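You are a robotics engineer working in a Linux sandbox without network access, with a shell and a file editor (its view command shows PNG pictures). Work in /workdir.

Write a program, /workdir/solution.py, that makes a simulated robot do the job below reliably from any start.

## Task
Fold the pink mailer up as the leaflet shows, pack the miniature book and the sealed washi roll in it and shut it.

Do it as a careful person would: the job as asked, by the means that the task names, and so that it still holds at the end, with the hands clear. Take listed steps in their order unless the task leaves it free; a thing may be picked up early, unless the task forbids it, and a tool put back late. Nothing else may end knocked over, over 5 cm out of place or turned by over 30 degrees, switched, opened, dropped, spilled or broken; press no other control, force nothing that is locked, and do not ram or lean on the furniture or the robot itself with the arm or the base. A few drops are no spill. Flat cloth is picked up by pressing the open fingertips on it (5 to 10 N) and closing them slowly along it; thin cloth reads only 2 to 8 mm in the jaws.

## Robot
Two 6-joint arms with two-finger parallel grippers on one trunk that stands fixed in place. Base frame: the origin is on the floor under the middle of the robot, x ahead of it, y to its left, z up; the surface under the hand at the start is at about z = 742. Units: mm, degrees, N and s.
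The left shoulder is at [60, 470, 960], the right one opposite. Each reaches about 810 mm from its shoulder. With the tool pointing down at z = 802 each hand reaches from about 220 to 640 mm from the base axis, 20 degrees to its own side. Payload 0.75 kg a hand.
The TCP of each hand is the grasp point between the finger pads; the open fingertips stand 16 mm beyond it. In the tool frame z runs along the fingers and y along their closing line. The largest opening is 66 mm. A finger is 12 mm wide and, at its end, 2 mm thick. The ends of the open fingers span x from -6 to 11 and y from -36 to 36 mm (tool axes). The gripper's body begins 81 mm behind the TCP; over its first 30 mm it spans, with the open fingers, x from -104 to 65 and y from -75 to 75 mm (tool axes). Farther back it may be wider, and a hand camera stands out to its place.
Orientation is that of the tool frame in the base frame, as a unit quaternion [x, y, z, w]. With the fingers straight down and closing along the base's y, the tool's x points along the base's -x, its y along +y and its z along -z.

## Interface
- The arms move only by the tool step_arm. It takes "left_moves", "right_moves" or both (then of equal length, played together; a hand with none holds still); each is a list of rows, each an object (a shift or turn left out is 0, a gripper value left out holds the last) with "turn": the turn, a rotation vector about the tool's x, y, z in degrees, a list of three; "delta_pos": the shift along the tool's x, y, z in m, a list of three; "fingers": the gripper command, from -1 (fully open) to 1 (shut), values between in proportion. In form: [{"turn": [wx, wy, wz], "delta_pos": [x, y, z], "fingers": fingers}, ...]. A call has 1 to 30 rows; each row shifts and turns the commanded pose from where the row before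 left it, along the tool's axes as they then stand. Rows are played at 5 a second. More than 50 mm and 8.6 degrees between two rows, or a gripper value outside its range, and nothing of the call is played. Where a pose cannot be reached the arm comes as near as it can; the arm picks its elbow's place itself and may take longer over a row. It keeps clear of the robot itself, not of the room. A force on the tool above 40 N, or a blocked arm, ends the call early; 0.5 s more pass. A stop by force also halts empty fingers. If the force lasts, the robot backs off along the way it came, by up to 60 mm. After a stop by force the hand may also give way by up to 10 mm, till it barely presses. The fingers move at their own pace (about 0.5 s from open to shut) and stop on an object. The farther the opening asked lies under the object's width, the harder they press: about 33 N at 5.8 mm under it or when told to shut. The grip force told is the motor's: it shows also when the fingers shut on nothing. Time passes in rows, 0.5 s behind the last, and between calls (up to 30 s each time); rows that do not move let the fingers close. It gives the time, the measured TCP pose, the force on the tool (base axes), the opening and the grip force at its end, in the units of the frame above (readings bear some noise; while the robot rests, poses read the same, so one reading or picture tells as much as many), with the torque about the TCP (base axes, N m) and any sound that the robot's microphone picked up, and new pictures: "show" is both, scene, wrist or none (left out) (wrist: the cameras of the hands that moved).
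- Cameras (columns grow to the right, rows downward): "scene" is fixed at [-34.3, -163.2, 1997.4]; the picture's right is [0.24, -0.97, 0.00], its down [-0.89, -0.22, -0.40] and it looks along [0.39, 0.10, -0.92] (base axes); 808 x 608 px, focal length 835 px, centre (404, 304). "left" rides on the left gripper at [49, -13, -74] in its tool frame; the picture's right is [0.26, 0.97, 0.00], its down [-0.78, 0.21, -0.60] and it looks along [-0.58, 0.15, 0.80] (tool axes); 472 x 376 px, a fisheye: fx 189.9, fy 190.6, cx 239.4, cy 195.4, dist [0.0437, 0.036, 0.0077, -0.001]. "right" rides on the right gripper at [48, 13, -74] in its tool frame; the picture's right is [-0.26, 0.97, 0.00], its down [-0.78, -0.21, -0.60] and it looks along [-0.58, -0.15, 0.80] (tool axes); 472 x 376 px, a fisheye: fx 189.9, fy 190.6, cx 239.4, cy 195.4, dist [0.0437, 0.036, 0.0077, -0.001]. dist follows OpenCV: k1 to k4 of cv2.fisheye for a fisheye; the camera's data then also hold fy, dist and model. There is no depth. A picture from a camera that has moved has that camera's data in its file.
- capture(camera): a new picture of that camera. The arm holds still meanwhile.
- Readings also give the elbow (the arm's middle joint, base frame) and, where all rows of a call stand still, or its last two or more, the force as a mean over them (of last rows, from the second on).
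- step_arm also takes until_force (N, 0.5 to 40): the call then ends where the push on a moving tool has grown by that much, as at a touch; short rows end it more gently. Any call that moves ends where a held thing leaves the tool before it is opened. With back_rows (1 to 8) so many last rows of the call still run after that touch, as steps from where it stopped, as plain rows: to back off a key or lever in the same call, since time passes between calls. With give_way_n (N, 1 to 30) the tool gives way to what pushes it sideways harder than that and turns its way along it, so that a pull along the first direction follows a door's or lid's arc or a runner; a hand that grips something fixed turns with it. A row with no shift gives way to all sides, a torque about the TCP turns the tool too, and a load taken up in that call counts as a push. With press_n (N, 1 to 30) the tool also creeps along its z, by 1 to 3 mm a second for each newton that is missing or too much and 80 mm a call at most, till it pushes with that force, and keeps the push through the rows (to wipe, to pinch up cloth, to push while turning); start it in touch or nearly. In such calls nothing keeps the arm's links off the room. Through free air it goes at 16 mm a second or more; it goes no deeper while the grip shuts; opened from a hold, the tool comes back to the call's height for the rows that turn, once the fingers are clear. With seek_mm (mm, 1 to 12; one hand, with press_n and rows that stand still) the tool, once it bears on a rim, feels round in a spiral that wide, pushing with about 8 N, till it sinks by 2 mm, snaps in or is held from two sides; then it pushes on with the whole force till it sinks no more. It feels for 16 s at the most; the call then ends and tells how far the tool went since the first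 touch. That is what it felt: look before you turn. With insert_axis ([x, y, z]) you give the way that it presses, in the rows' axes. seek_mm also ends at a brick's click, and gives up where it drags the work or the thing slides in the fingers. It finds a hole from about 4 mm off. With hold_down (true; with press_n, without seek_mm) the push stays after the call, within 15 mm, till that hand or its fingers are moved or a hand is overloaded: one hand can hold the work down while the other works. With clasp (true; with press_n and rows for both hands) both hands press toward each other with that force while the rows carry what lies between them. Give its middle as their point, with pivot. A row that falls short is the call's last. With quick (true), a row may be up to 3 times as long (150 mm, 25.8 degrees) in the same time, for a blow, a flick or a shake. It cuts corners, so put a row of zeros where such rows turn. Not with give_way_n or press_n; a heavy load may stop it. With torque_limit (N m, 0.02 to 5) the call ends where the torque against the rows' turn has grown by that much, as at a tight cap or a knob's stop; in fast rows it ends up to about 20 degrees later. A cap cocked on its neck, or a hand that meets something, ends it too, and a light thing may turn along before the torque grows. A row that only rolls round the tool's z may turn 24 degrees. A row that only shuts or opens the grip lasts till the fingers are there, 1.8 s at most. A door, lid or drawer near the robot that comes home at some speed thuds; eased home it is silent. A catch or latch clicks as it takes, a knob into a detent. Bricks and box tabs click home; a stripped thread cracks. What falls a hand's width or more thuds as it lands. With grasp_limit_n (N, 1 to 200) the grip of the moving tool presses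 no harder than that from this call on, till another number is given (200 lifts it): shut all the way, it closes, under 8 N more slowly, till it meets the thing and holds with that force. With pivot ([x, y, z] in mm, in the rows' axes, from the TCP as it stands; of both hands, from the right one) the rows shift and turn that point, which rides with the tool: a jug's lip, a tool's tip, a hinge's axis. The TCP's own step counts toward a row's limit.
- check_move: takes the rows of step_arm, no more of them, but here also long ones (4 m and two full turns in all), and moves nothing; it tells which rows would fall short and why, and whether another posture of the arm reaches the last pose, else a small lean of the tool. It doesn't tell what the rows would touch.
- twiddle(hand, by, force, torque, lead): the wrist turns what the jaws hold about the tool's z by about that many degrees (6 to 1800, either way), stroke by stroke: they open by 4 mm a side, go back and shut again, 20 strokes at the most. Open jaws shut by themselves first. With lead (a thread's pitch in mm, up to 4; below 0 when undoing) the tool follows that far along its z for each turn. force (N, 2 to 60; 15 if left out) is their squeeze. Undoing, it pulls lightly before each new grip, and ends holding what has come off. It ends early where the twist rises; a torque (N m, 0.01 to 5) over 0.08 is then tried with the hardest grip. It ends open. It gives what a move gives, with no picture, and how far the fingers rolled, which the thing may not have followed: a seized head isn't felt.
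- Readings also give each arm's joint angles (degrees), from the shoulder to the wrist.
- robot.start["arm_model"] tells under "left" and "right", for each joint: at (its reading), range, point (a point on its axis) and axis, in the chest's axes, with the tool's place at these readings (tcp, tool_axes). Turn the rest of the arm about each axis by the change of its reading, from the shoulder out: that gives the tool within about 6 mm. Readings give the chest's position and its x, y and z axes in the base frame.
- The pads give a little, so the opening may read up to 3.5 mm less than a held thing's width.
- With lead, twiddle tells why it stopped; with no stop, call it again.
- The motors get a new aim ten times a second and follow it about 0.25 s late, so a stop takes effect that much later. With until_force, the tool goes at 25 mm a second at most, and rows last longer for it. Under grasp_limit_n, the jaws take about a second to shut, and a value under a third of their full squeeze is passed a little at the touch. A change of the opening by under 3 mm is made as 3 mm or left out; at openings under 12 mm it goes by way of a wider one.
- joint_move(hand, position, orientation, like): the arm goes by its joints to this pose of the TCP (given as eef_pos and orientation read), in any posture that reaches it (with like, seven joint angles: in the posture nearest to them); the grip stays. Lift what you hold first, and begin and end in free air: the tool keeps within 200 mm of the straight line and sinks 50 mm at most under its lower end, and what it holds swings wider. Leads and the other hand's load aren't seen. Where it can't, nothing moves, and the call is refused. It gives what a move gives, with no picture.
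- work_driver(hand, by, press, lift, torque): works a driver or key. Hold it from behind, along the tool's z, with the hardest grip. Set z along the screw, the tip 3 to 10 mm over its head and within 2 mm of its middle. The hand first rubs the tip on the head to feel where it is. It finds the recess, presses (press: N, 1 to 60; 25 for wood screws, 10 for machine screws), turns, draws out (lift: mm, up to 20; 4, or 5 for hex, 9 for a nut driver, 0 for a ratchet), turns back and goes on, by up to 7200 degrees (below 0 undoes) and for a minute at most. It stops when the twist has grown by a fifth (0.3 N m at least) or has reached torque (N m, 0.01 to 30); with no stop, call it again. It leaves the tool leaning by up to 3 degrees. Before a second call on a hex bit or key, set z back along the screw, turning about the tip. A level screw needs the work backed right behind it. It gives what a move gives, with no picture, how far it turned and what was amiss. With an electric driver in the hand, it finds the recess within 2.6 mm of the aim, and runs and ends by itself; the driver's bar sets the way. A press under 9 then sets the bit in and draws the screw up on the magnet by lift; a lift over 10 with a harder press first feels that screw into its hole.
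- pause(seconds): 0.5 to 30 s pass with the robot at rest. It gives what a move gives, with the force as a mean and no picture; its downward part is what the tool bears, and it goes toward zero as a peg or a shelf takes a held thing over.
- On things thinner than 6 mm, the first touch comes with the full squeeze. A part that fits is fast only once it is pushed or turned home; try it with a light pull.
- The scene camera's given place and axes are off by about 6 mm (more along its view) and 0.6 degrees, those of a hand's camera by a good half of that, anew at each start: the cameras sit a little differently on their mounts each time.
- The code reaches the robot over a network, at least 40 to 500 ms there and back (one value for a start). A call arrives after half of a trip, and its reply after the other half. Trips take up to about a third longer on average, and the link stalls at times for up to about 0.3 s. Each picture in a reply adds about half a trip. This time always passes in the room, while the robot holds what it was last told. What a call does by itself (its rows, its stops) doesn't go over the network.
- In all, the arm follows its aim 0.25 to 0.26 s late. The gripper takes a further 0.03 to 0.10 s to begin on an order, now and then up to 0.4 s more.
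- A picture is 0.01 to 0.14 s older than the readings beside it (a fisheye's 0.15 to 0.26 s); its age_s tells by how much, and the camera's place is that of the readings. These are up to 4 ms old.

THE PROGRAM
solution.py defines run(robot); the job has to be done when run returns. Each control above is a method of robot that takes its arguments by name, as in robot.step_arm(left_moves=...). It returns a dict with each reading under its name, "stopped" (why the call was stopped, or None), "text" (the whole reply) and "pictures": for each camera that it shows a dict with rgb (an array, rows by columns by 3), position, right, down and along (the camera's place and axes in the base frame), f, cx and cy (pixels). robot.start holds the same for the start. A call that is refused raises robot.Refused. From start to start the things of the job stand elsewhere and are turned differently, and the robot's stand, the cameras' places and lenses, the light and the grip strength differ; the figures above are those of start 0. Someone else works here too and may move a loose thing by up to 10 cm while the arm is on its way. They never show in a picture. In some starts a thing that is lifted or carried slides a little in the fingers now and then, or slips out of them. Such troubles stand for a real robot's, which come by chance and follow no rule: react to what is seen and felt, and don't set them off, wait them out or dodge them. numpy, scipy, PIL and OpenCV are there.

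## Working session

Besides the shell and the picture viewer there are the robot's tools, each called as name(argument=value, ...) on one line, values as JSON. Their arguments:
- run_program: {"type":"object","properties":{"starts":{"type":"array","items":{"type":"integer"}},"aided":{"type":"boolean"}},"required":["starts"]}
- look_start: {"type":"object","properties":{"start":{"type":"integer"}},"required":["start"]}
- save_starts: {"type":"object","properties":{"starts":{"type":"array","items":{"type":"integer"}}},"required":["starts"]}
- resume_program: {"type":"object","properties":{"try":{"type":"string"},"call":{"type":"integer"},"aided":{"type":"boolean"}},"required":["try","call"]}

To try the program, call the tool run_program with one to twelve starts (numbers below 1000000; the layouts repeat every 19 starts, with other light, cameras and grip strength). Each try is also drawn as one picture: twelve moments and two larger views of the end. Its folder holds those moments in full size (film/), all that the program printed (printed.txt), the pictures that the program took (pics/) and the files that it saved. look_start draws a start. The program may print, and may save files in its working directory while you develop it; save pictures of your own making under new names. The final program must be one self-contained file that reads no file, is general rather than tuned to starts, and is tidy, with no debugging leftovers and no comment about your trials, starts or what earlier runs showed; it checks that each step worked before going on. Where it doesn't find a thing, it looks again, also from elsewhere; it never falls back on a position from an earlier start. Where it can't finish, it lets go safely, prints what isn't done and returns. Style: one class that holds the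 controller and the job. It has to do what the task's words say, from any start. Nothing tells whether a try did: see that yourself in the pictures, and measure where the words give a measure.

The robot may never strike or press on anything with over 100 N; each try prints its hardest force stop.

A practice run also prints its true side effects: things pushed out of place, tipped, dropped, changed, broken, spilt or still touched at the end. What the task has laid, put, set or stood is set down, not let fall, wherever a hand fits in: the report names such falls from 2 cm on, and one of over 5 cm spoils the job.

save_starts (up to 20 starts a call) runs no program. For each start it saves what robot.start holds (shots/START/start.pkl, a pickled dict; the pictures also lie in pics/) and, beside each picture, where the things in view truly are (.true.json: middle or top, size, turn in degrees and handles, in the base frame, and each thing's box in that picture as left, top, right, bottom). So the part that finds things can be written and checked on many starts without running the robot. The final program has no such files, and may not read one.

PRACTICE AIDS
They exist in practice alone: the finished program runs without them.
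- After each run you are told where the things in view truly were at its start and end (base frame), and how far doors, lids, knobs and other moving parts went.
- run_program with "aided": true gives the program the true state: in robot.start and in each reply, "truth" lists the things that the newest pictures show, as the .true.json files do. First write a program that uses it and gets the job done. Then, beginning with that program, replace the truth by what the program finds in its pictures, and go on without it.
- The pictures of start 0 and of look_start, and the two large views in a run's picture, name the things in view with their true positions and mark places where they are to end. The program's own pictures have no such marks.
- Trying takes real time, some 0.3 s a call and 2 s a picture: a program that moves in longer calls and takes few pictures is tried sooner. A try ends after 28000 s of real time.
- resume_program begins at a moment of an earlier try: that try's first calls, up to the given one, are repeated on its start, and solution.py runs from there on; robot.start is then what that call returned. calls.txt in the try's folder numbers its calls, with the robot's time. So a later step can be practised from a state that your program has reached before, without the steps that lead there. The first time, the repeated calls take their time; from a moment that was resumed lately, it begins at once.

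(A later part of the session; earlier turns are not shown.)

```bash
cd /workdir && sed -n 480,830p dev/full.py
```

```text
        """
        height, trim = np.inf, 0.0
        for waypoint in way:
            level = carry(waypoint[0], TIP)[2]
            height = min(height, level + trim)
            self.move(speed=5, rest=1, **{hand: shifted(waypoint, UP * (height - level))})
            trim = height - self.tip(hand)[2]
            self.note(f'glide {level:.1f} trim {trim:.1f}', hand, 2)  #D
        return trim

    def hover(self, hand, waypoint):
        """Travel to a waypoint above the box, and follow the box if it has been moved meanwhile."""
        for _ in range(3):
            place = self.state[:3].copy()
            self.travel(hand, waypoint)
            self.locate(self.view('scene'))
            if self.lies_at(place, 3, 1):
                return
            self.look()

    def hold_down(self, hand, waypoint, force):
        """Come down on the card at a waypoint and bear on it with about that force."""
        self.hover(hand, shifted(waypoint, UP * 75))
        self.move(speed=3, rest=1, **{hand: pushing(self.land(hand, waypoint), -UP * force)})
        self.doubt(4, 2)
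        self.look()

    def rise(self, hand, height):
        """Stop bearing and lift the hand."""
        self.move(speed=6, **{hand: [self.here(hand), shifted(self.here(hand), UP * 6)]})
        self.move(**{hand: shifted(self.here(hand), UP * height)})

    def back_off(self, hand):
        """Let go, draw the fingers back the way they point and wait beside the box."""
        self.holding.pop(hand, None)
        slack = gaping(self.here(hand), min(self.now[hand + '_opening'] + 10, OPEN))
        for waypoint, speed in ((slack, 4), (drawn_back(slack, 40), 10), (shifted(drawn_back(slack, 40), UP * 50), 15)):
            with suppress(RuntimeError):
                self.move(speed=speed, rest=2, **{hand: waypoint})
        self.stand_by(hand)

    def sweep(self, hand, name, path, force, limit, most=30, grip=0.0, also=0):
        """Lead a hand through (angle, waypoint) pairs round a crease, adding the push that the crease turns out to take."""
        for angle, waypoint in path:
            axes = self.panel(name, angle)[:3, :3]
            normal = axes[:, 2]
            push = normal - grip * axes[:, :2] @ PANELS[name][2]
            self.move(speed=6, rest=1, **{hand: pushing(waypoint, push * force + also)})
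            self.state[SLOT[name]] = angle
            behind = (carry(waypoint[0], TIP) - self.tip(hand)) @ normal
            self.note(f'{angle:.0f} f{force:.1f} b{behind:.1f}', hand, 2)  #D
            jacobian = self.box()[:3, :3].T @ self.forward(hand, self.plan[hand])[1][:3]
            give = normal @ (jacobian / STIFFNESS) @ np.degrees(jacobian).T @ push / 1000
            if force + behind / give > most:
                break
            force = np.clip(force + behind / max(give, 0.8), 0, limit)
        return force

    def unwind(self, hand, name, path, force):
        """Follow a panel as it springs back, with ever less push."""
        pushes = np.linspace(force, 0, len(path))
        self.move(speed=6, rest=1, **{hand: [pushing(way, self.panel(name, a)[:3, 2] * push) for (a, way), push in zip(path, pushes)]})
        self.state[SLOT[name]] = path[-1][0]

    # ------------------------------------------------------------------ vision

    def view(self, name, reply=None):
        """A picture, with maps of the colours that matter and the readings that go with it."""
        reply = reply or self.robot.capture(camera=name)
        picture = dict(reply['pictures'][name])
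        rgb = picture['rgb'].astype(np.float32)
        contrast = rgb[..., 0] - rgb[..., 1]
        blush = cv2.GaussianBlur(contrast, (0, 0), 1.2)
        r, g, b = cv2.split(np.log(cv2.GaussianBlur(rgb, (0, 0), 0.6) + 20))
        red, yellow = r - g, g - b
        pink, mat = (blush > 12) & (red > 0.1) & (red - yellow > 0.12), (blush < -10) & (red < -0.15)
        axes = Rotation.from_matrix(np.array([picture[k] for k in ('right', 'down', 'along')]).T).as_matrix()
        picture.update(
            name=name, reply=self.now, given=frame(axes, picture['position']), contrast=contrast,
            pink=pink.astype(np.float32), mat=mat.astype(np.float32), card=np.float32(2) * pink - (pink | mat | (g > 4.85)),
            book=ramp(red, 0.42, 0.75) * ramp(yellow, 0.3, 0.1), roll=ramp(red, 0.2, 0.38) * ramp(yellow, 0.25, 0.45),
            white=ramp(abs(red), 0.3, 0.15) * ramp(abs(yellow), 0.3, 0.15) * ramp(g, 4.5, 4.9))
        self.keep(picture, reply)  #D
        return picture

    def project(self, view, points, state=None):
        """Pixels of points of the base frame, with the camera where the state says it truly is."""
        state = self.state if state is None else state
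        name, slot = view['name'], SLOT[view['name']]
        if name == 'scene':
            camera = nudge(view['given'], state[slot:slot + 6])
        else:
            mount = nudge(inverse(self.read_pose(name, view['reply'])) @ view['given'], state[slot + 6:slot + 12])
            camera = self.true_pose(name, state, view['reply']) @ mount
        return lens(view, carry(inverse(camera), points))

    def outline(self, view, state):
        """The pixels round each panel."""
        box, poses = self.box(state), self.panels(state)
        pixels = self.project(view, np.vstack([carry(box @ poses[name], rim) for name, rim in RIMS.items()]), state)
        return np.split(pixels.clip(-2000, 2000), np.cumsum([len(rim) for rim in RIMS.values()])[:-1])

    def overlap(self, view, state):
        """How many pink pixels the card's silhouette takes in, less those that are plainly not card."""
        cover = np.zeros(view['card'].shape, np.uint8)
        for pixels in self.outline(view, state):
            cv2.fillPoly(cover, [np.round(pixels * 16).astype(np.int32)], 1, shift=4)
        return float(view['card'][cover > 0].sum())

    def locate(self, scene):
        """Seek the box all over the table; if it is far from where it was thought to be, take its new place."""
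        cell = 4.0
        xs, ys = np.arange(-50, 900, cell), np.arange(-650, 650, cell)
        chart = sample(scene['card'], self.project(scene, np.stack(np.broadcast_arrays(xs[:, None], ys[None], TABLE), -1)))
        eye, poses = scene['given'][:3, 3] - [*self.state[:2], TABLE], self.panels()
        best = (-np.inf,)
        for yaw in range(-60, 61, 2):
            shape = np.zeros((161, 161), np.uint8)
            for name, rim in RIMS.items():
                points = carry(poses[name], rim) @ turn([0, 0, yaw]).T
                shadow = (eye + (points - eye) * eye[2] / (eye[2] - points[:, 2:]))[:, 1::-1]
                cv2.fillPoly(shape, [np.round((shadow / cell + 80) * 16).astype(np.int32)], 1, shift=4)
            score = cv2.matchTemplate(chart, shape.astype(np.float32), cv2.TM_CCORR)
            i, j = np.unravel_index(score.argmax(), score.shape)
            best = max(best, (score[i, j], xs[i + 80], ys[j + 80], yaw))
        found = np.r_[best[1:], self.state[3:]]
        if self.overlap(scene, found) > 1.15 * max(self.overlap(scene, self.state), 0):
            self.state = found
            self.doubt(8, 3)

    def measure(self, name, views):
        """The angle of a crease at which the silhouette fits the views best; where they can't tell, the present one."""
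        k = SLOT[name]
        trials = self.state[k] + np.arange(-100, 41, 4)
        trials = trials[trials > -25]
        scores = np.array([sum(self.overlap(view, np.r_[self.state[:k], angle, self.state[k + 1:]]) for view in views) for angle in trials])
        self.scanned(name, trials, scores)  #D
        return trials[np.argmax(scores - 6 * abs(trials - self.state[k]))]

    def fit(self, view, windows=(16, 8, 4, 2)):
        """Refine the state from the card's edges against the mat, sought in ever narrower windows of pixels."""
        edges = [along_edges(panel[3]) for panel in PANELS.values()]
        owner = np.concatenate([[k] * len(e[0]) for k, e in enumerate(edges)])
        middle, outward = (np.vstack(part) for part in zip(*edges))

        def place(points, which, state):
            poses = np.array(list(self.panels(state).values()))[which]
            folded = np.einsum('nij,nj->ni', poses[:, :3, :3], points) + poses[:, :3, 3]
            return self.project(view, carry(self.box(state), folded), state)

        prior, state, known = self.state, self.state.copy(), np.linalg.inv(self.spread)
        for window in windows:
            pixels = place(middle, owner, state)
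            tangent = place(middle + np.cross(UP, outward) * 0.5, owner, state) - pixels
            normal = tangent[:, ::-1] * [1, -1] / (np.linalg.norm(tangent, axis=1, keepdims=True) + 1e-9)
            normal *= np.sign(((place(middle + outward * 0.5, owner, state) - pixels) * normal).sum(1))[:, None]
            points = middle + UP * CARD / 2 * np.sign(((place(middle + UP, owner, state) - pixels) * normal).sum(1))[:, None]
            cover = np.zeros(view['pink'].shape, np.float32)
            for k in range(len(edges)):
                cv2.fillPoly(cover, [np.round(pixels[owner == k] * 16).astype(np.int32)], 1, shift=4)
            pixels = place(points, owner, state)
            clear = sample(cover, pixels[:, None] + normal[:, None] * np.array([[2], [4], [6]])).max(1) < 0.5
            steps = np.arange(-window - 3, window + 3.1, 0.5)
            line = pixels[:, None] + normal[:, None] * steps[:, None]
            contrast, pink, mat = (sample(view[k], line) for k in ('contrast', 'pink', 'mat'))
            steps = steps[6:-6]
            strength = (contrast[:, 4:-8] - contrast[:, 8:-4]) * (pink[:, :-12] > 0.5) * (mat[:, 12:] > 0.5)
            strength *= 1 - 0.3 * np.abs(steps) / window
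            index = np.clip(strength.argmax(1), 1, len(steps) - 2)
            a, b, c = (strength[np.arange(len(index)), index + k] for k in (-1, 0, 1))
            shift = steps[index] + 0.5 * np.clip((a - c) / (2 * (a - 2 * b + c) - 1e-9), -0.5, 0.5)
            seen = (b > 15) & clear
            if seen.sum() < 10:
                return 0, 0.0
            found = (pixels + normal * shift[:, None])[seen]
            error, *nearby = (((place(points[seen], owner[seen], state + d) - found) * normal[seen]).sum(1)
                              for d in (0, *np.eye(len(state)) * 0.01))
            slope = (np.array(nearby) - error).T / 0.01
            step = np.zeros(len(state))
            for _ in range(3):
                weight = 1 / (1 + ((error + slope @ step) / (window / 4)) ** 2) / 1.5 ** 2
                info = known + slope.T @ (slope * weight[:, None])
                step = -np.linalg.solve(info, slope.T @ (weight * error) + known @ (state - prior))
            state = state + step
        self.state, self.spread = state, np.linalg.inv(info)
        return int(seen.sum()), round(float(np.median(np.abs(error + slope @ step))), 2)

    def doubt(self, shift=0.0, yaw=0.0, **creases):
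        """Allow for a slip of the box, and set creases to (angle, how far off it may be)."""
        self.spread[:3, :3] += np.diag([shift, shift, yaw]) ** 2
        for name, (angle, spread) in creases.items():
            k = SLOT[name]
            self.spread[k], self.spread[:, k] = 0, 0
            self.state[k], self.spread[k, k] = angle, spread ** 2

    def look(self, *creases):
        """Bring the box's place, and the named creases, up to date from the scene camera and those of the free hands."""
        views = [self.view(name) for name in ('scene', *(hand for hand in HANDS if not self.push[hand].any()))]
        self.locate(views[0])
        spread = self.spread + np.diag(np.r_[np.zeros(SLOT['front']), self.state[SLOT['front']:] > 5])
        prior = self.state.copy()
        for refining in range(2 if creases else 1):
            self.spread = spread.copy()
            for name in creases:
                self.state[SLOT[name]] = prior[SLOT[name]]
                self.doubt(**{name: (self.measure(name, views) if refining else prior[SLOT[name]], 1)})
            fits = [self.fit(view, (8, 4, 2) if view is views[0] else (16, 8, 4, 2)) for view in views]
        for wall in ('front', 'back'):
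            self.state[SLOT[wall]] = min(self.state[SLOT[wall]], 90)
        self.looked(fits, creases)  #D

    def match(self, name, view, centre, reach, cell, floor=0.0):
        """The best match of a thing's top (a coloured rim round a white label) near a place: score, x, y and yaw."""
        thing = THINGS[name]
        half = int(45 / cell)
        grid, near = np.arange(-reach - half * cell, reach + half * cell + 0.1, cell), np.arange(-half, half + 1) * cell
        points = np.broadcast_arrays(centre[0] + grid[:, None], centre[1] + grid, TABLE + floor + thing['height'])
        pixels = self.project(view, np.stack(points, -1))
        charts = sample(view[name], pixels), sample(view['white'], pixels)
        best = (0.0, *centre[:2], 0.0)
        for yaw in np.arange(-90, 90, 1.5 * cell) if name == 'book' else [0]:
            a, b = abs(near[:, None] * cos(yaw) + near * sin(yaw)), abs(near * cos(yaw) - near[:, None] * sin(yaw))
            depth = np.minimum(26 - a, 35 - b) if name == 'book' else 24 - np.hypot(a, b)
            score = 1.0
            for chart, (start, end) in zip(charts, ((0, thing['rim']), (thing['rim'], thing['rim'] + 6))):
                band = ramp(depth - start, -cell / 2, cell / 2) * ramp(depth - end, cell / 2, -cell / 2)
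                score = score * np.sqrt(cv2.matchTemplate(chart, (band / band.sum()).astype(np.float32), cv2.TM_CCORR).clip(0))
            i, j = np.unravel_index(score.argmax(), score.shape)
            best = max(best, (float(score[i, j]), centre[0] + grid[i + half], centre[1] + grid[j + half], yaw))
        return best

    def find(self, name):
        """Seek a thing on its hand's half of the table, from one place after another; gives its x, y and yaw."""
        hand = THINGS[name]['hand']
        side = SIDE[hand]
        best = (0.0,)
        for x, y in ((340, 330), (430, 270), (270, 420), (340, 200)):
            post = spot(inverse(self.box()) @ aim([x, side * y, TABLE + 210], -UP, -U), OPEN)
            self.travel(hand, post, rest=2)
            best = max(best, *(self.match(name, self.view(camera), (430, side * 250), 280, 2.0) for camera in (hand, 'scene')))
            self.found('find', name, best[0], best[1:])  #D
            if best[0] > 0.45:
                break
        if best[0] < 0.3:
            raise RuntimeError(f'the {name} is not to be seen')
        return np.array(best[1:])

    def calibrate(self):
        """Find the blank, then look at it from several sides to learn the errors of the arms and cameras."""
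        for hand in HANDS:
            self.anchor(hand, aim([330, 420 * SIDE[hand], 960], -UP, -U))
        scene = self.view('scene')
        self.locate(scene)
        fits = [self.fit(scene, (6, 3, 2))]
        stations = (((60, 150, 170), (0.1, -0.3), (0, -1)), ((130, 130, 100), (0, 0), (0.3, -1)),
                    ((60, 130, 90), (0.1, -0.7), (0.1, -1)), ((-30, 120, 90), (0.6, -0.2), (-1, 0.3)),
                    ((20, 140, 100), (-0.2, -0.1), (-1, -0.7)), ((90, 120, 130), (0.3, -0.4), (-1, -0.2)))
        middle = np.array([np.clip(self.state[0], 300, 350), np.clip(self.state[1], -40, 40), TABLE])
        for k, (place, lean, camera_side) in enumerate(stations):
            ways = {}
            for hand in HANDS:
                mirror = np.array([1, SIDE[hand], 1])
                pose = aim(middle + mirror * place, mirror * [*lean, -1], mirror * [*camera_side, 0])
                ways[hand] = spot(inverse(self.box()) @ pose, OPEN)
            self.move(rest=2, free=True, show='wrist', **ways)
            for hand in HANDS:
                fits.append(self.fit(self.view(hand, self.now), (24, 12, 6, 3, 2) if k < 2 else (8, 4, 2)))
        self.looked(fits[::3])  #D

    # ------------------------------------------------------------------ carrying the book and the roll

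    def over(self, middle, yaw, opening=0.0, tilt=0.0, lean=13):
        """Waypoint at which the jaws hold a thing by its middle; the camera is toward `yaw`, and the hand leans away from it."""
        camera = np.array([cos(yaw), sin(yaw), 0])
        along = turn(camera * tilt) @ (camera * sin(lean) - UP * cos(lean))
        return spot(aim(middle + along * 3, along, camera), opening)

    def grip_on(self, name, place):
        """The grip on a thing at (x, y, yaw) that leaves the hand the most room and needs the least turning."""
        thing = THINGS[name]
        hand = thing['hand']
        middle = carry(inverse(self.box()), [*place[:2], TABLE + thing['height'] / 2])
        limits = self.chain[hand]['limits']
        choices = []
        for lean in (13, 23):
            for yaw in place[2] - self.state[2] + np.arange(90, 450, 180 if name == 'book' else 30):
                grip = self.over(middle, yaw, OPEN, lean=lean)
                joints = self.posture(hand, self.box() @ shifted(grip, UP * 80)[0])
                if joints is not None:
                    slack = np.minimum(joints - limits[:, 0], limits[:, 1] - joints).min()
                    choices.append((min(self.room(grip), slack * 2, 30) - abs(joints[5] - self.plan[hand][5]) / 15 - lean, yaw, lean))
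        if not choices:
            raise RuntimeError(f'the {name} lies out of reach')
        _, yaw, lean = max(choices)
        return self.over(middle, yaw, OPEN, lean=lean)

    def pick(self, name):
        """Find a thing, keep it in sight on the way down to it and take it."""
        thing = THINGS[name]
        hand = thing['hand']
        place = self.find(name)
        grip = self.grip_on(name, place)
        self.travel(hand, shifted(grip, UP * 130 + V * SIDE[hand] * 60))
        heights = [70, 26]
        for _ in range(8):
            self.travel(hand, shifted(grip, UP * heights[0]), speed=15, rest=2, free=True)
            score, *seen = self.match(name, self.view(hand), place, 130, 1.0)
            self.found('near', name, score, seen)  #D
            if score < 0.4:
                raise RuntimeError(f'the {name} is no longer where it was')
            heights = heights[1:] if np.hypot(*(seen - place)[:2]) < 15 else [70, 26]
            place = np.array(seen)
            grip = self.grip_on(name, place)
            if not heights:
                break
        self.move(speed=5, rest=1, **{hand: [shifted(grip, UP * 20), shifted(grip, UP * 4)]})
        if self.tip(hand)[2] > thing['height'] - 2:
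            raise RuntimeError(f'the fingers came down on the {name}')
        self.move(speed=4, rest=1, **{hand: grip})
        self.taken[name] = self.box() @ grip[0]
        self.shut(hand, 14, 6)
        self.note('taken', hand)  #D
        self.bear(name, [shifted(grip, UP * 22)], 8)

    def grasps(self, name):
        thing = THINGS[name]
        return name in self.taken and abs(self.now[thing['hand'] + '_opening'] - thing['width'] + 1) < 4

    def bear(self, name, way, speed):
        """Carry a thing through waypoints and make sure that it is still held."""
        hand = THINGS[name]['hand']
        self.opening[hand] = 0.0
        for waypoint in way:
            self.travel(hand, gaping(waypoint, 0), speed=speed, again=0)
            if not self.grasps(name):
                raise RuntimeError(f'the {name} is not in the jaws')

    def set_down(self, name, waypoint):
        thing = THINGS[name]
        hand = thing['hand']
        self.move(speed=8, rest=1, again=0, **{hand: shifted(waypoint, UP * 8)})
        self.move(speed=3, rest=1, again=0, **{hand: pushing(waypoint, -UP * 2)})
        self.note('down', hand)  #D
        del self.taken[name]
        self.move(speed=3, rest=3, **{hand: gaping(waypoint, thing['width'] + 6)})
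        self.move(speed=8, **{hand: shifted(self.here(hand), UP * 24)})
        self.move(rest=2, **{hand: shifted(self.here(hand), UP * 60)})

    def put_back(self, name):
        """Return a thing that is in the jaws to where it was taken."""
        hand = THINGS[name]['hand']
```

```bash
cd /workdir && sed -n 830,1130p dev/full.py
```

```text
        hand = THINGS[name]['hand']
        grip = spot(inverse(self.box()) @ self.taken[name])
        self.bear(name, [shifted(self.here(hand), UP * max(0, 85 - self.tip(hand)[2])), shifted(grip, UP * 80)], 15)
        self.set_down(name, grip)

    def put_book_aside(self):
        self.stand_by('left')
        self.pick('book')
        aside = self.over(carry(inverse(self.box()), [*ASIDE, TABLE + 9]), 180 - self.state[2])
        self.bear('book', [shifted(aside, UP * 22)], 20)
        self.set_down('book', aside)
        self.stand_by('right')
        self.doubt(2, 1)
        self.look()

    def inside(self, name):
        """Whether a thing is seen to lie within the box."""
        views = [self.view(camera) for camera in (THINGS[name]['hand'], 'scene')]
        score, *place = max(self.match(name, view, self.state, 70, 1.0, CARD) for view in views)
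        self.found('inside', name, score, place)  #D
        u, v, _ = carry(inverse(self.box()), [*place[:2], TABLE])
        return score > 0.42 and abs(u) < 40 and abs(v) < 65

    def pack(self, name):
        """Lay a thing in the far half of the box; the hand leans toward the middle to clear the side wall."""
        thing = THINGS[name]
        hand = thing['hand']
        side = SIDE[hand]
        if name in self.brought and self.inside(name):
            return
        self.stand_by(OTHER[hand])
        self.pick(name)
        lifted = shifted(self.here(hand), UP * (85 - self.tip(hand)[2]))
        beside = np.array([-8, side * 290, 90])
        inside = self.over(np.array([4, -side * 30, CARD + thing['height'] / 2 + 6]), 0, tilt=-side * 15)
        self.bear(name, [lifted, shifted(lifted, beside - carry(lifted[0], TIP)), self.over(beside, 0)], 20)
        self.doubt(3, 1)
        self.look()
        self.brought.add(name)
        self.bear(name, [shifted(inside, UP * 72 - U * 12)], 20)
        self.move(speed=8, rest=1, free=True, again=0, **{hand: shifted(inside, UP * 45)})
        self.set_down(name, inside)
        seen = self.inside(name)
        self.travel(hand, self.over(beside, 0, OPEN))
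        if not seen:
            raise RuntimeError(f'the {name} is not to be seen in the box')

    # ------------------------------------------------------------------ the flat blank

    def stand_by(self, hand):
        """Wait above the hand's own end of the blank, with the camera on it."""
        side = SIDE[hand]
        y = side * max(side * self.state[1], side * FOLDING_PLACE[1]) + side * 230
        pose = leaning([345, y, TABLE + 130], 100 * side, 70, -80 * side)[0]
        self.travel(hand, spot(inverse(self.box()) @ pose, OPEN), rest=2, free=True)

    def lies_at(self, place, shift, yaw):
        off = self.state[:3] - place
        return np.hypot(*off[:2]) < shift and abs(off[2]) < yaw

    def drag(self, place, force):
        """Move the box to (x, y, yaw) with the hands that bear on it, correcting by what the scene camera shows."""
        pushes = {hand: self.push[hand] * UP for hand in HANDS if self.push[hand].any()}
        for _ in range(3):
            if self.lies_at(place, *((5, 2) if len(pushes) > 1 else (8, 4))):
                break
            way = unit([*(place - self.state[:3])[:2], 0])
            grips = {hand: pushing(self.here(hand), (way / 6 - UP) * force) for hand in pushes}
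            self.move(speed=3, **grips)
            self.state[:3] = place
            self.move(speed=9, rest=1, **grips)
            self.move(speed=3, rest=1, **{hand: pushing(grips[hand], push) for hand, push in pushes.items()})
            self.doubt(8, 4)
            self.look()

    def slide_blank(self, shift=8, yaw=2.5):
        """Drag the blank to the folding place, with a fingertip on each side wall, unless it lies that near."""
        place = FOLDING_PLACE
        for _ in range(3):
            if self.lies_at(place, shift, yaw):
                return
            for hand, side in SIDE.items():
                self.hold_down(hand, leaning([20, 115 * side, CARD + 1.5], 90 * side, 70, 180), 9)
            self.drag(place, 9)
            for hand in HANDS:
                self.rise(hand, 80)
                self.stand_by(hand)
            self.doubt(3, 2)
            self.look()
        if not self.lies_at(place, 15, 5):
            raise RuntimeError('the blank does not follow the fingers')

    def lever(self, hand, name, lean, end):
        """Hold the card down behind a side panel's crease with one finger, take its edge with the other and tilt the hand."""
        out = V * SIDE[hand]
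        axis = np.cross(out, UP)
        low, high = np.sort(np.array(PANELS[name][3]) * SIDE[hand], axis=0)[[0, -1]]
        chord = min(high[1] - low[1] + 8, OPEN)
        root = np.array([(low[0] + high[0]) * 0.48 * SIDE[hand], 0, CARD]) + out * (high[1] - chord - 2)

        def straddle(tilt, width, shift=(0, 0, 0)):
            pose = frame(origin=out * width / 2) @ aim([0, 0, 0], -UP * cos(lean) - axis * sin(lean), axis)
            return spot(frame(turn(axis * tilt), root + shift + UP * (0.5 + 3.5 * abs(sin(lean)) + 1.5 * sin(tilt))) @ pose, width)

        entry, press = out * 7, -UP * 18
        self.travel(hand, straddle(-4, chord, entry + UP * 80))
        self.move(**{hand: straddle(-4, chord, entry + UP * 25)})
        self.move(speed=5, free=True, rest=1, **{hand: straddle(-4, chord, entry + UP * 8)})
        self.move(speed=2, rest=1, **{hand: [straddle(-4, chord, entry + UP), straddle(-4, chord, entry + UP), straddle(-4, chord, UP)]})
        self.move(speed=2, rest=1, **{hand: [straddle(-1.7, chord), pushing(straddle(-1.7, chord), press)]})
        self.note('pressed', hand, 2)  #D
        held = self.shut(hand, 7, 8)
        self.note('shut', hand, 2)  #D
        self.move(speed=8, rest=1, **{hand: [spot(straddle(t, held - t / 30)[0], 0, press) for t in np.linspace(-1.7, end, 8)[1:]]})
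        self.note('tilted', hand)  #D
        bent = self.now[hand + '_opening'] > chord - 12
        self.opening[hand] = min(held + 2, OPEN)
        self.move(speed=2, rest=3, **{hand: pushing(straddle(end, OPEN), press)})
        self.move(rest=1, **{hand: [straddle(end, OPEN, UP * 3), straddle(end - 10, OPEN, UP * 28), straddle(0, OPEN, UP * 80 + out * 20)]})
        self.doubt(6, 3, **{name: (0.6 * (end - 11) * bent, 6)})

    # ------------------------------------------------------------------ front and back walls

    def on_wall(self, wall, angle, radius, v, z=0.0):
        return carry(self.panel(wall, angle), [PANELS[wall][2][0] * (54 + radius), v, z])

    def lift_wall(self, hand, wall):
        """Slide a finger under the wall's raised right ear up to the wall's end, and lead that round the crease."""
        def scoop(angle, v, z=0.0):
            roll = min(angle, 86) if wall == 'back' else angle * 0.3
            slope, lean = np.interp(roll, [8, 28, 55, 75], [35, 29, 14, 5]), np.interp(roll, [8, 45], [0, 20 * (wall == 'back')])
            axes = self.panel(wall, roll)[:3, :3]
            back = axes @ [sin(lean) * cos(slope), -cos(lean) * cos(slope), sin(slope)]
            return finger(self.on_wall(wall, angle, 44, -v, z), back, axes[:, 2], OPEN, -axes[:, 0])

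        rest = self.state[SLOT[wall]]
        start = scoop(max(rest - 8, 0), 148, 1.5)
        self.travel(hand, shifted(start, UP * 70))
        if rest < 10:
            z = 2.5 + self.land(hand, start)[0][2, 3] - start[0][2, 3]
            self.move(speed=5, rest=1, **{hand: scoop(0, 150, z + 11)})
            trim = self.glide(hand, [scoop(0, v, z + (v - 88) / 8) for v in (144, 128, 114, 102, 93)])
            corner = scoop(0, 84, z + trim)
            v = 84 - (self.feel(hand, corner, V * 4)[0][1, 3] - corner[0][1, 3])
        else:
            v, z = 78, 0
            self.move(speed=10, rest=1, free=True, **{hand: [shifted(start, UP * 20), start]})
            self.move(speed=6, rest=1, **{hand: scoop(rest - 8, v)})
        self.note(f'corner {z:.1f} {v:.1f}', hand, 2)  #D
        force = self.sweep(hand, wall, [(a, scoop(a, v, z)) for a in np.linspace(0, 100, 9) if a > rest - 4 and a], 2, limit=8, also=V * 3)
        self.unwind(hand, wall, [(a, scoop(a, v, z)) for a in (84, 67, 51)], force * 0.5)
        clear = scoop(45, v, -3)
        self.move(speed=10, **{hand: [clear, shifted(drawn_back(clear, 40), -V * 50)]})
        self.doubt(5, 3, **{wall: (46, 6)})

    def crease_back_wall(self, hand):
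        """Push the back wall far over with the shut fingertips, first by the lid, so that it comes to rest upright."""
        def prod(angle, z=-1.5, radius=None):
            point = self.on_wall('back', angle, radius or np.interp(angle, [50, 105, 145], [92, 92, 56]), -65, z)
            azimuth, elevation = np.interp(angle, [45, 60, 90, 135], [-77, -66, -54, -48]), np.interp(angle, [50, 90, 135, 170], [10, 20, 40, 55])
            return angle, leaning(point, azimuth, elevation, 185)

        rest = self.state[SLOT['back']]
        start = prod(rest, -20, max(75 / sin(rest), 92))[1]
        self.travel(hand, shifted(start, -V * 100))
        self.move(speed=15, rest=1, free=True, **{hand: start})
        force = self.sweep(hand, 'back', [prod(a) for a in (60, 75, 90, 102, 114, 126) if a > rest], 0.5, limit=16, grip=0.3)
        self.sweep(hand, 'back', [prod(a) for a in (138, 148, 158, 166, 166)], force + 1, limit=13)
        self.unwind(hand, 'back', [prod(a, radius=54) for a in (145, 130, 115, 100, 90)], 5)
        clear = prod(82, -6, 54)[1]
        self.move(speed=10, **{hand: [clear, shifted(clear, -V * 110)]})
        self.doubt(4, 2, back=(86, 5), lid=(0, 2), **{f'{h} back ear': (-10, 12) for h in HANDS})

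    def crease_front_wall(self, hand):
        """Push the front wall far over by its upper edge, so that it comes to rest upright."""
        def prod(angle, off=0.0):
            point = self.on_wall('front', angle, 58.5, 22) + self.panel('front', max(angle, 70))[:3, 0] * 7 - U * off
            return angle, finger(point, [-sin(np.interp(angle, [50, 110], [0, 20])), -sin(18), 1], U, 26, -V)

        rest = self.state[SLOT['front']]
        start = prod(rest, 10)[1]
        self.travel(hand, shifted(start, UP * 70 - V * 190))
        self.move(**{hand: shifted(start, UP * 50)})
        self.move(speed=10, rest=1, free=True, **{hand: start})
        path = [prod(a) for a in (60, 75, 90, 102, 114, 126, 138, 144, 148, 152, 156) if a > rest]
        self.sweep(hand, 'front', path, 0.5, limit=10, most=22)
        self.unwind(hand, 'front', [prod(a) for a in (142, 130, 115, 100, 90)], 5)
        self.move(speed=10, **{hand: [prod(80, 6)[1], shifted(prod(80, 6)[1], UP * 50)]})
        self.move(**{hand: shifted(self.here(hand), -V * 190)})
        self.doubt(4, 2, front=(86, 5), **{f'{h} front ear': (-5, 12) for h in HANDS})

    def fold_ear(self, hand, wall):
        """Lead one fingertip round an ear's crease, then pinch the ear against its wall so that it stays turned in."""
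        name, side, out = f'{hand} {wall} ear', SIDE[hand], PANELS[wall][2][0]

        def jaws(inner, outer, v, z):
            slope = np.interp(z, [20, 34, 40], [40, 32, 25])
            back = np.array([0, side * cos(slope), sin(slope)])
            face = turn(back * side * (4 if wall == 'back' else 10)) @ U * out
            return finger([out * inner, side * v, z], back, face, max(outer - inner, 0), -UP)

        def prod(angle):
            point = carry(self.panel(name, angle), [out * (54 + np.interp(angle, [45, 70, 95], [20, 33, 39])), side * 126, CARD / 2 - 2])
            return angle, jaws(out * point[0], 64, side * point[1], point[2])

        start, inward = jaws(90, 64, 122, 20), -V * side
        self.travel(hand, shifted(start, UP * 40 - inward * 90))
        self.move(speed=10, rest=1, free=True, **{hand: start})
        self.sweep(hand, name, [prod(a) for a in (0, 20, 38, 55, 72, 90, 106)], 0.5, limit=3)
        self.move(speed=4, rest=1, **{hand: pushing(jaws(30, 55, 68, 40), inward * 2)})
        self.note('half', hand, 2)  #D
        self.move(speed=2, rest=3, squeeze=20, **{hand: pushing(jaws(51, 51, 66, 40), inward * 2)})
        self.note('pinched', hand)  #D
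        doubled = self.now[hand + '_opening'] > 1.3 * CARD
        self.move(speed=4, rest=1, **{hand: jaws(25, 56, 69, 40)})
        self.move(speed=6, **{hand: jaws(25, 58, 98, 48)})
        self.move(**{hand: shifted(self.here(hand), UP * 40 - inward * 70)})
        self.doubt(2, 1, **{name: (90 if doubled else 15, 8)})

    # ------------------------------------------------------------------ holding the box by a wall

    def hold_front(self, hand, place):
        if hand not in self.holding:
            self.hold(hand, leaning([-55, SIDE[hand] * 36, 38], 90 * SIDE[hand], 55, 0, 34), V * SIDE[hand])
        self.drag(place, 3)

    def hold_side(self, hand):
        self.hold(hand, leaning([-18, SIDE[hand] * 84.5, 44], 180, 48, 180, 40), unit(V * SIDE[hand] - U))

    def hold(self, hand, grip, away):
        """Take a wall from above and bear down on it; `away` is the side from which the hand comes and to which it leaves."""
        self.hover(hand, shifted(grip, UP * 70 + away * 60))
        self.move(speed=12, rest=1, free=True, **{hand: [shifted(grip, UP * 32 + away * 8), grip]})
        self.move(speed=3, rest=3, squeeze=30, **{hand: gaping(grip, 0)})
        self.note('held', hand)  #D
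        if not 0.8 < self.now[hand + '_opening'] < 12:
            raise RuntimeError('the wall is not in the jaws')
        self.holding[hand] = away
        self.move(speed=3, rest=1, **{hand: spot(grip[0], 0, -UP * 16)})
        self.doubt(3, 2, front=(89.5, 1))
        self.look()

    def let_go(self, hand):
        away = self.holding.pop(hand)
        self.move(speed=3, rest=2, **{hand: [self.here(hand), gaping(self.here(hand), 34)]})
        self.move(speed=15, **{hand: shifted(self.here(hand), UP * 32 + away * 8)})
        self.move(**{hand: shifted(self.here(hand), UP * 38 + away * 70)})
        self.doubt(2, 1)
        self.look()

    # ------------------------------------------------------------------ side walls

    def on_inner(self, hand, angles, u, reach, off):
        """A point by the inner panel of a side wall whose outer, top and inner creases stand at these angles."""
        pose = self.panel(f'{hand} inner', angles[2], **{f'{hand} outer': angles[0], f'{hand} top': angles[1]})
        return carry(pose, [u, SIDE[hand] * (154.1 + reach), CARD / 2 - off])

    def raise_wall(self, hand):
        """Stand a side wall up by the raised edge of its inner panel, and bend that over the ears."""
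        side = SIDE[hand]
        inward = -V * side

        def outside(point, opening, push=(0, 0, 0), past=0.0):
            away = side * point[1]
            elevation, lean = np.interp(away, [40, 130], [85, 72]), np.interp(away, [70, 185], [0.1, -0.1])
            back = unit(UP * sin(elevation) - inward * cos(elevation) - U * lean)
            yaw = turn(-UP * np.interp(away, [50, 170], [0, 30 * (hand == 'right')]))
            return pushing(finger(point - back * past, back, yaw @ inward, opening, yaw @ U), push)

        def inner(angles, reach, off):
            return self.on_inner(hand, angles, -6, reach, off)

        bent = self.state[SLOT[f'{hand} inner']]
        edge = inner((0, 0, bent), 57, 1.3)
        low = outside(edge - inward * 10, 40, past=(edge[2] - 2) / sin(72))
        self.travel(hand, shifted(low, UP * 70))
        low = self.land(hand, low)
        depth = (edge[2] - carry(low[0], TIP)[2] + 20 * cos(72) - 1.5) / sin(72)
        self.move(speed=3, rest=1, **{hand: [outside(edge - inward * 10, 40, past=depth), outside(edge, 40, inward * 3, depth)]})
        self.note(f'low {depth:.1f}', hand, 2)  #D
        for angles in ((10, 0, bent), (22, 1, bent), (35, 5, bent + 1), (48, 11, bent + 3)):
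            self.move(speed=6, rest=1, **{hand: outside(inner(angles, 57, 1.3), 40, inward * 2.5 + UP, depth)})
            self.note(str(np.round(angles)), hand, 2)  #D
        for angles, opening in (((60, 13, 45), 34), ((76, 13, 55), 30), ((89, 13, 65), 28)):
            push = 2 * (inward * sin(sum(angles)) + UP * cos(sum(angles)))
            self.move(speed=6, rest=1, **{hand: outside(inner(angles, 42, 2.5), opening, push)})
            self.note(str(np.round(angles)), hand, 1 if opening == 28 else 2)  #D
        self.move(speed=8, **{hand: [outside(inner(angles, 42, 2.5), 34) for angles in ((75, 8, 60), (55, 4, 45), (40, 0, 35))]})
        self.move(speed=10, **{hand: shifted(self.here(hand), UP * 40)})
        self.move(**{hand: shifted(self.here(hand), UP * 10 - inward * 60)})
        self.doubt(1, 1, **{f'{hand} outer': (44, 6), f'{hand} top': (4, 6), f'{hand} inner': (38, 10)})

    def crease_top(self, hand):
        """Push a side wall upright and press its top strip down over the ears with the flank of the shut fingers."""
        side, holder = SIDE[hand], OTHER[hand]
        inward = -V * side

        def prod(angles, push=0, press=0, off=3):
            angles = (*angles[:2], min(angles[2], 180 - angles[0] - angles[1]))
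            elevation = np.interp(angles[0], [44, 76], [44, 27])
            return pushing(leaning(self.on_inner(hand, angles, 2, 5, off), 90 * side, elevation, -90 * side), inward * push - UP * press)
```

```bash
cd /workdir && sed -n 1130,1400p dev/full.py
```

```text
            return pushing(leaning(self.on_inner(hand, angles, 2, 5, off), 90 * side, elevation, -90 * side), inward * push - UP * press)

        start, hold = prod((44, 0, 40), off=14), self.here(holder)
        self.travel(hand, shifted(start, UP * 60 - inward * 40))
        self.move(speed=8, rest=1, free=True, **{hand: [shifted(start, UP * 15), start]})
        for angles, push, press in (((60, 3, 40), 1, 0), ((76, 6, 42), 2, 1), ((90, 10, 45), 4, 3),
                                    ((90, 35, 50), 8, 12), ((90, 75, 45), 8, 20), ((90, 92, 40), 7, 23)):
            brace = pushing(hold, -UP * 16 - inward * max(0, push - press / 4 - 3))
            self.move(speed=5, rest=1, **{hand: prod(angles, push, press), holder: brace})
            self.note(f'{angles}', hand, 1 if press > 15 else 2)  #D
            if press > 15 and self.now[hand + '_ft_force'][2] > 20:
                break
        self.move(speed=5, **{hand: [prod((90, 85, 40), 3, 6), prod((88, 50, 40), 0, 0, 6), prod((66, 50, 40), 0, 0, 14)]})
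        self.move(speed=10, **{hand: shifted(self.here(hand), UP * 35 - inward * 65)})
        self.doubt(2, 1, **{f'{hand} outer': (45, 6), f'{hand} top': (50, 10), f'{hand} inner': (42, 10)})

    def seat_wall(self, hand):
        """Stand a side wall up, bring its inner panel down between the jaws and push its tabs home."""
        side = SIDE[hand]
        inward = -V * side

        def jaws(away, z, opening, twist, lean, tilt=0):
            back = unit(UP - U * np.tan(np.radians(lean)) - inward * np.tan(np.radians(tilt)))
            along = unit(U - back * back[0])
            square = unit(inward - back * (back @ inward) - along * (along @ inward))
            face = square * cos(twist) + along * sin(twist)
            return finger([-face[0] * opening / 2, side * away, z], back, face, opening, along * cos(twist) - square * sin(twist))

        def corner(angle, twist, off=0):
            away = 89.3 + 59.2 * cos(angle) + 5.5 * sin(twist) + off
            return jaws(away, 59.2 * sin(angle) - 6.7, 62, twist, 27, np.interp(angle, [45, 90], [8, 0]))

        self.travel(hand, shifted(corner(42, 88, 12), UP * 40 - inward * 70))
        self.move(speed=8, rest=1, free=True, **{hand: corner(42, 88, 12)})
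        for angle, twist, force in ((55, 85, 1), (72, 78, 2), (90, 68, 3)):
            self.move(speed=5, rest=1, **{hand: pushing(corner(angle, twist), force * (inward * sin(angle) + UP * cos(angle)))})
            self.note(f'{angle}', hand, 2)  #D
        for step in ((92.5, 52, 50, 40, 24), (89.5, 50, 44, 0, 15), (89.5, 36, 40, 0, 10), (89.5, 23, 33, 0, 8), (89.5, 14, 27, 0, 8)):
            self.move(speed=5, rest=1, **{hand: pushing(jaws(*step), inward * 2)})
            self.note(f'{step}', hand, 2)  #D
        self.clicks = 0
        self.move(speed=2, rest=4, squeeze=200, **{hand: jaws(84.5, 18, 0, 0, 8)})
        self.note('pinched', hand)  #D
        for z, force, squeeze in ((18, 0, 14), (16, 8, 14), (13, 14, 14), (11, 18, 14), (11, 24, 14), (11, 28, 14), (11, 28, 20)):
            if self.clicks > 1 or self.now[hand + '_opening'] > 12:
                break
            self.move(speed=2, rest=2, squeeze=squeeze, **{hand: pushing(jaws(84.5, z, 0, 0, 8), -UP * force)})
            self.note(f'drag {force}', hand, 2)  #D
        self.move(speed=3, rest=2, **{hand: [jaws(84.5, 12, 0, 0, 8), jaws(99.5, 14, 30, 0, 8)]})
        self.move(speed=15, **{hand: jaws(99.5, 80, 30, 0, 8)})
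        self.move(**{hand: shifted(self.here(hand), UP * 25 - inward * 75)})
        if self.clicks:
            self.locked.add(hand)
            seated = {'outer': 90, 'top': 82, 'inner': 98, 'front ear': 90, 'back ear': 90}
            self.doubt(3, 2, front=(90, 1.5), back=(89, 1.5), **{f'{hand} {part}': (a, 2) for part, a in seated.items()})
        else:
            self.doubt(3, 2, **{f'{hand} outer': (60, 20), f'{hand} top': (50, 10), f'{hand} inner': (65, 20)})

    # ------------------------------------------------------------------ the lid

    def crease_tuck(self, hand):
        """Take the tuck flap by its side and roll it round its crease."""
        side = SIDE[hand]

        def grip(angle, opening):
            return spot(self.panel('tuck', angle) @ aim([244, side * 58, CARD / 2], [-sin(15), -side * cos(15), 0], U), opening)

        self.travel(hand, drawn_back(grip(0, 50), 70))
        self.move(speed=12, rest=1, free=True, **{hand: grip(0, 50)})
        self.move(speed=3, rest=4, squeeze=200, **{hand: grip(0, 0)})
        self.note('shut', hand)  #D
        if self.now[hand + '_opening'] < 0.8:
            raise RuntimeError('the flap is not in the jaws')
        self.move(speed=10, rest=1, **{hand: [grip(a, 0) for a in np.linspace(15, 135, 9)]})
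        self.note('rolled', hand)  #D
        self.move(speed=12, rest=1, **{hand: [grip(a, 0) for a in (114, 93, 72)]})
        self.move(speed=4, rest=2, **{hand: grip(72, 24)})
        self.move(speed=15, **{hand: drawn_back(grip(72, 24), 110)})
        self.doubt(2, 1, tuck=(71, 6), lid=(0, 3))

    def crease_wing(self, hand):
        """Lead one fingertip round a wing's crease, then pinch the wing toward the lid."""
        name, side = hand + ' wing', SIDE[hand]

        def jaws(inner, outer, v):
            return finger([inner, side * v, 106], [0, side * cos(15), sin(15)], U, max(outer - inner, 0), -UP)

        def prod(angle, off=2.0):
            point = carry(self.panel(name, angle), [160, side * 113, CARD / 2 - off])
            return angle, jaws(point[0], 62, side * point[1])

        start = prod(0, 22)[1]
        self.travel(hand, drawn_back(start, 50))
        self.move(speed=12, rest=1, free=True, **{hand: start})
        self.sweep(hand, name, [prod(a) for a in np.linspace(10, 130, 7)], 1, limit=5)
        self.move(speed=4, rest=1, **{hand: pushing(jaws(28, 56, 42), -V * side * 2)})
        self.move(speed=2, rest=3, squeeze=20, **{hand: pushing(jaws(42, 55, 42), -V * side * 2)})
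        self.note('pinched', hand)  #D
        self.move(speed=6, **{hand: [jaws(26, 59, 46), jaws(18, 61, 66), jaws(18, 61, 92)]})
        self.move(speed=15, **{hand: drawn_back(self.here(hand), 70)})
        self.doubt(2, 1, lid=(0, 3), **{name: (90, 6)})

    def shut_lid(self, hand):
        """Straddle the fold between lid and tuck, lead the tuck in behind the front wall and press the lid home."""
        def on_lid(lid, u):
            return carry(self.panel('lid', lid), [u, -20, CARD / 2 - 2])

        def axes(lean):
            back, across = np.array([-sin(lean), 0, cos(lean)]), np.array([cos(lean), 0, sin(lean)])
            return back, across, turn(across * -25) @ back

        def roof(lid, tuck, reach, push=0):
            front = carry(self.panel('tuck', tuck, lid=lid), [217.6 + reach, -20, CARD / 2 - 2])
            corner, hinge = on_lid(lid, 217.6), on_lid(lid, 113)
            back, across, lying = axes(lid * 0.45)
            rear = corner + (hinge - corner) * max(0, ((front - corner) @ back) / ((hinge - corner) @ back))
            waypoint = finger(front, lying, across, min((rear - front) @ across + 1, OPEN), V)
            return pushing(waypoint, -UP * push * sin(lid + 30) - U * 2 * cos(lid) * (push > 0))

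        def press(lid, lean, push):
            _, across, lying = axes(lean)
            return pushing(finger(on_lid(lid, 193), lying, -across, 60, V), -UP * push)

        start = roof(0, self.state[SLOT['tuck']], 40)
        start = gaping(shifted(start, U * (OPEN - start[1]) / 2), OPEN)
        self.travel(hand, shifted(start, UP * 40))
        self.move(speed=10, rest=1, free=True, **{hand: shifted(start, UP * 12)})
        for step in ((0, 95, 42, 2), (3, 112, 42, 3), (18, 112, 38, 4), (33, 112, 34, 4), (48, 112, 30, 4), (60, 112, 26, 4), (69, 110, 22, 4)):
            self.move(speed=6, rest=1, **{hand: roof(*step)})
            self.note(f'{step}', hand, 2)  #D
        for step in ((70, 31, 4), (78, 22, 5), (85, 14, 6), (90, 10, 10)):
            self.move(speed=3, rest=2, **{hand: press(*step)})
            self.note(f'{step}', hand, 1 if step[0] > 86 else 2)  #D
        self.move(speed=3, rest=2, **{hand: [press(90, 10, 0), press(84, 10, 0)]})
        self.move(speed=8, rest=2, **{hand: shifted(self.here(hand), UP * 60)})
        self.stand_by(hand)
        self.doubt(6, 3, lid=(91, 2), tuck=(88, 2))

    # ------------------------------------------------------------------ the job

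    def fold(self, name, least, step, hand, *arguments):
        """Work on a crease with a step until it is seen to rest at `least` degrees or more."""
        place = self.state[:3].copy()
        for _ in range(2):
            before = self.state[SLOT[name]]
            if before >= least or not self.lies_at(place, 25, 10):
                break
            try:
                step(hand, *arguments)
            except RuntimeError as trouble:
                print(f'At the {name} panel: {trouble}.')
                self.doubt(5, 3, **{name: (before, 20)})
                self.back_off(hand)
            self.look(name)
        if self.state[SLOT[name]] < least:
            raise RuntimeError(f'the {name} panel does not stay folded')

    def bend_edges(self):
        self.slide_blank()
        self.fold('left inner', 7, self.lever, 'left', 'left inner', -33, 40)
        self.fold('right inner', 7, self.lever, 'right', 'right inner', 0, 45)

    def lift_walls(self):
        walls = [wall for wall in ('back', 'front') if self.state[SLOT[wall]] < 30]
        self.slide_blank(22, 5)
        for wall in walls:
            self.fold(f'right {wall} ear', 7, self.lever, 'right', f'right {wall} ear', 0, 36)
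        self.travel('right', leaning([40, -190, 110], -90, 60, 90, OPEN))
        holds = {'back': leaning([-15, 20, CARD + 1.5], 170, 55, 90), 'front': leaning([10, 35, CARD + 1.5], 80, 60, 90)}
        for wall in walls:
            self.hold_down('left', holds[wall], 15)
            self.fold(wall, 30, self.lift_wall, 'right', wall)
            self.rise('left', 70)
        self.stand_by('left')

    def crease_walls(self):
        self.slide_blank()
        self.hold_side_flap()
        self.fold('back', 76, self.crease_back_wall, 'right')
        self.fold('front', 76, self.crease_front_wall, 'right')

    def hold_side_flap(self):
        if not self.push['left'].any():
            self.hold_down('left', leaning([0, 144, CARD + 1.5], 90, 50, 180, OPEN), 22)

    def right_ears(self):
        self.hold_side_flap()
        for wall in ('back', 'front'):
            self.fold(f'right {wall} ear', 65, self.fold_ear, 'right', wall)
        self.rise('left', 90)
        self.doubt(3, 2)
        self.look()

    def left_ears(self):
        self.hold_front('right', FOLDING_PLACE - [0, 8, 0])
        for wall in ('back', 'front'):
            self.fold(f'left {wall} ear', 65, self.fold_ear, 'left', wall)

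    def side_wall(self, hand):
        self.hold_front(OTHER[hand], FOLDING_PLACE + [0, -8 if hand == 'left' else 25, 0])
        self.fold(f'{hand} outer', 25, self.raise_wall, hand)
        self.fold(f'{hand} top', 25, self.crease_top, hand)
        for _ in range(2):
            if hand not in self.locked:
                self.seat_wall(hand)
                self.look(f'{hand} outer')
        if hand not in self.locked or self.state[SLOT[f'{hand} outer']] < 75:
            self.locked.discard(hand)
            raise RuntimeError(f'the tabs of the {hand} wall do not click home')
        if hand == 'right':
            self.drag(PACKING_PLACE, 3)
        self.let_go(OTHER[hand])

    def crease_flaps(self, hand):
        self.hold_side(OTHER[hand])
        self.fold('tuck', 55, self.crease_tuck, hand)
        self.fold(f'{hand} wing', 75, self.crease_wing, hand)
        self.let_go(OTHER[hand])

    def close(self):
        self.stand_by('right')
        self.fold('lid', 84, self.shut_lid, 'left')

    def free_hands(self):
        """Put down whatever is held and take both hands away from the box."""
        for name, thing in THINGS.items():
            with suppress(RuntimeError, self.robot.Refused):
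                if self.grasps(name):
                    self.put_back(name)
                self.taken.pop(name, None)
                self.back_off(thing['hand'])

    def stages(self):
        return (('find the blank', self.calibrate), ('move the book out of the way', self.put_book_aside),
                ('bend the edges of the blank', self.bend_edges), ('lift the front and back walls', self.lift_walls),
                ('stand them up', self.crease_walls), ('turn in the right ears', self.right_ears),
                ('turn in the left ears', self.left_ears), ('lock the left wall', self.side_wall, 'left'),
                ('lock the right wall', self.side_wall, 'right'), ('pack the roll', self.pack, 'roll'),
                ('pack the book', self.pack, 'book'), ('fold the tuck and right wing', self.crease_flaps, 'right'),
                ('fold the left wing', self.crease_flaps, 'left'), ('shut the lid', self.close))

    def attempt(self, step, *arguments):
        """Do a stage of the job; where it goes amiss, free the hands, look again and try anew. Tells whether it worked."""
        for tries in range(3):
            try:
                if tries:
                    self.doubt(5, 3)
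                    self.look()
                step(*arguments)
                return True
            except (RuntimeError, self.robot.Refused) as trouble:
                print(f'Trouble: {trouble}.')
                self.free_hands()
        return False

    def run(self):
        stages = self.stages()
        for k, (_, *step) in enumerate(stages):
            if not self.attempt(*step):
                print('Not done: ' + '; '.join(stage[0] for stage in stages[k:]) + '.')
                return
        print('The mailer is folded, packed and shut.')


def run(robot):
    Job(robot).run()
```

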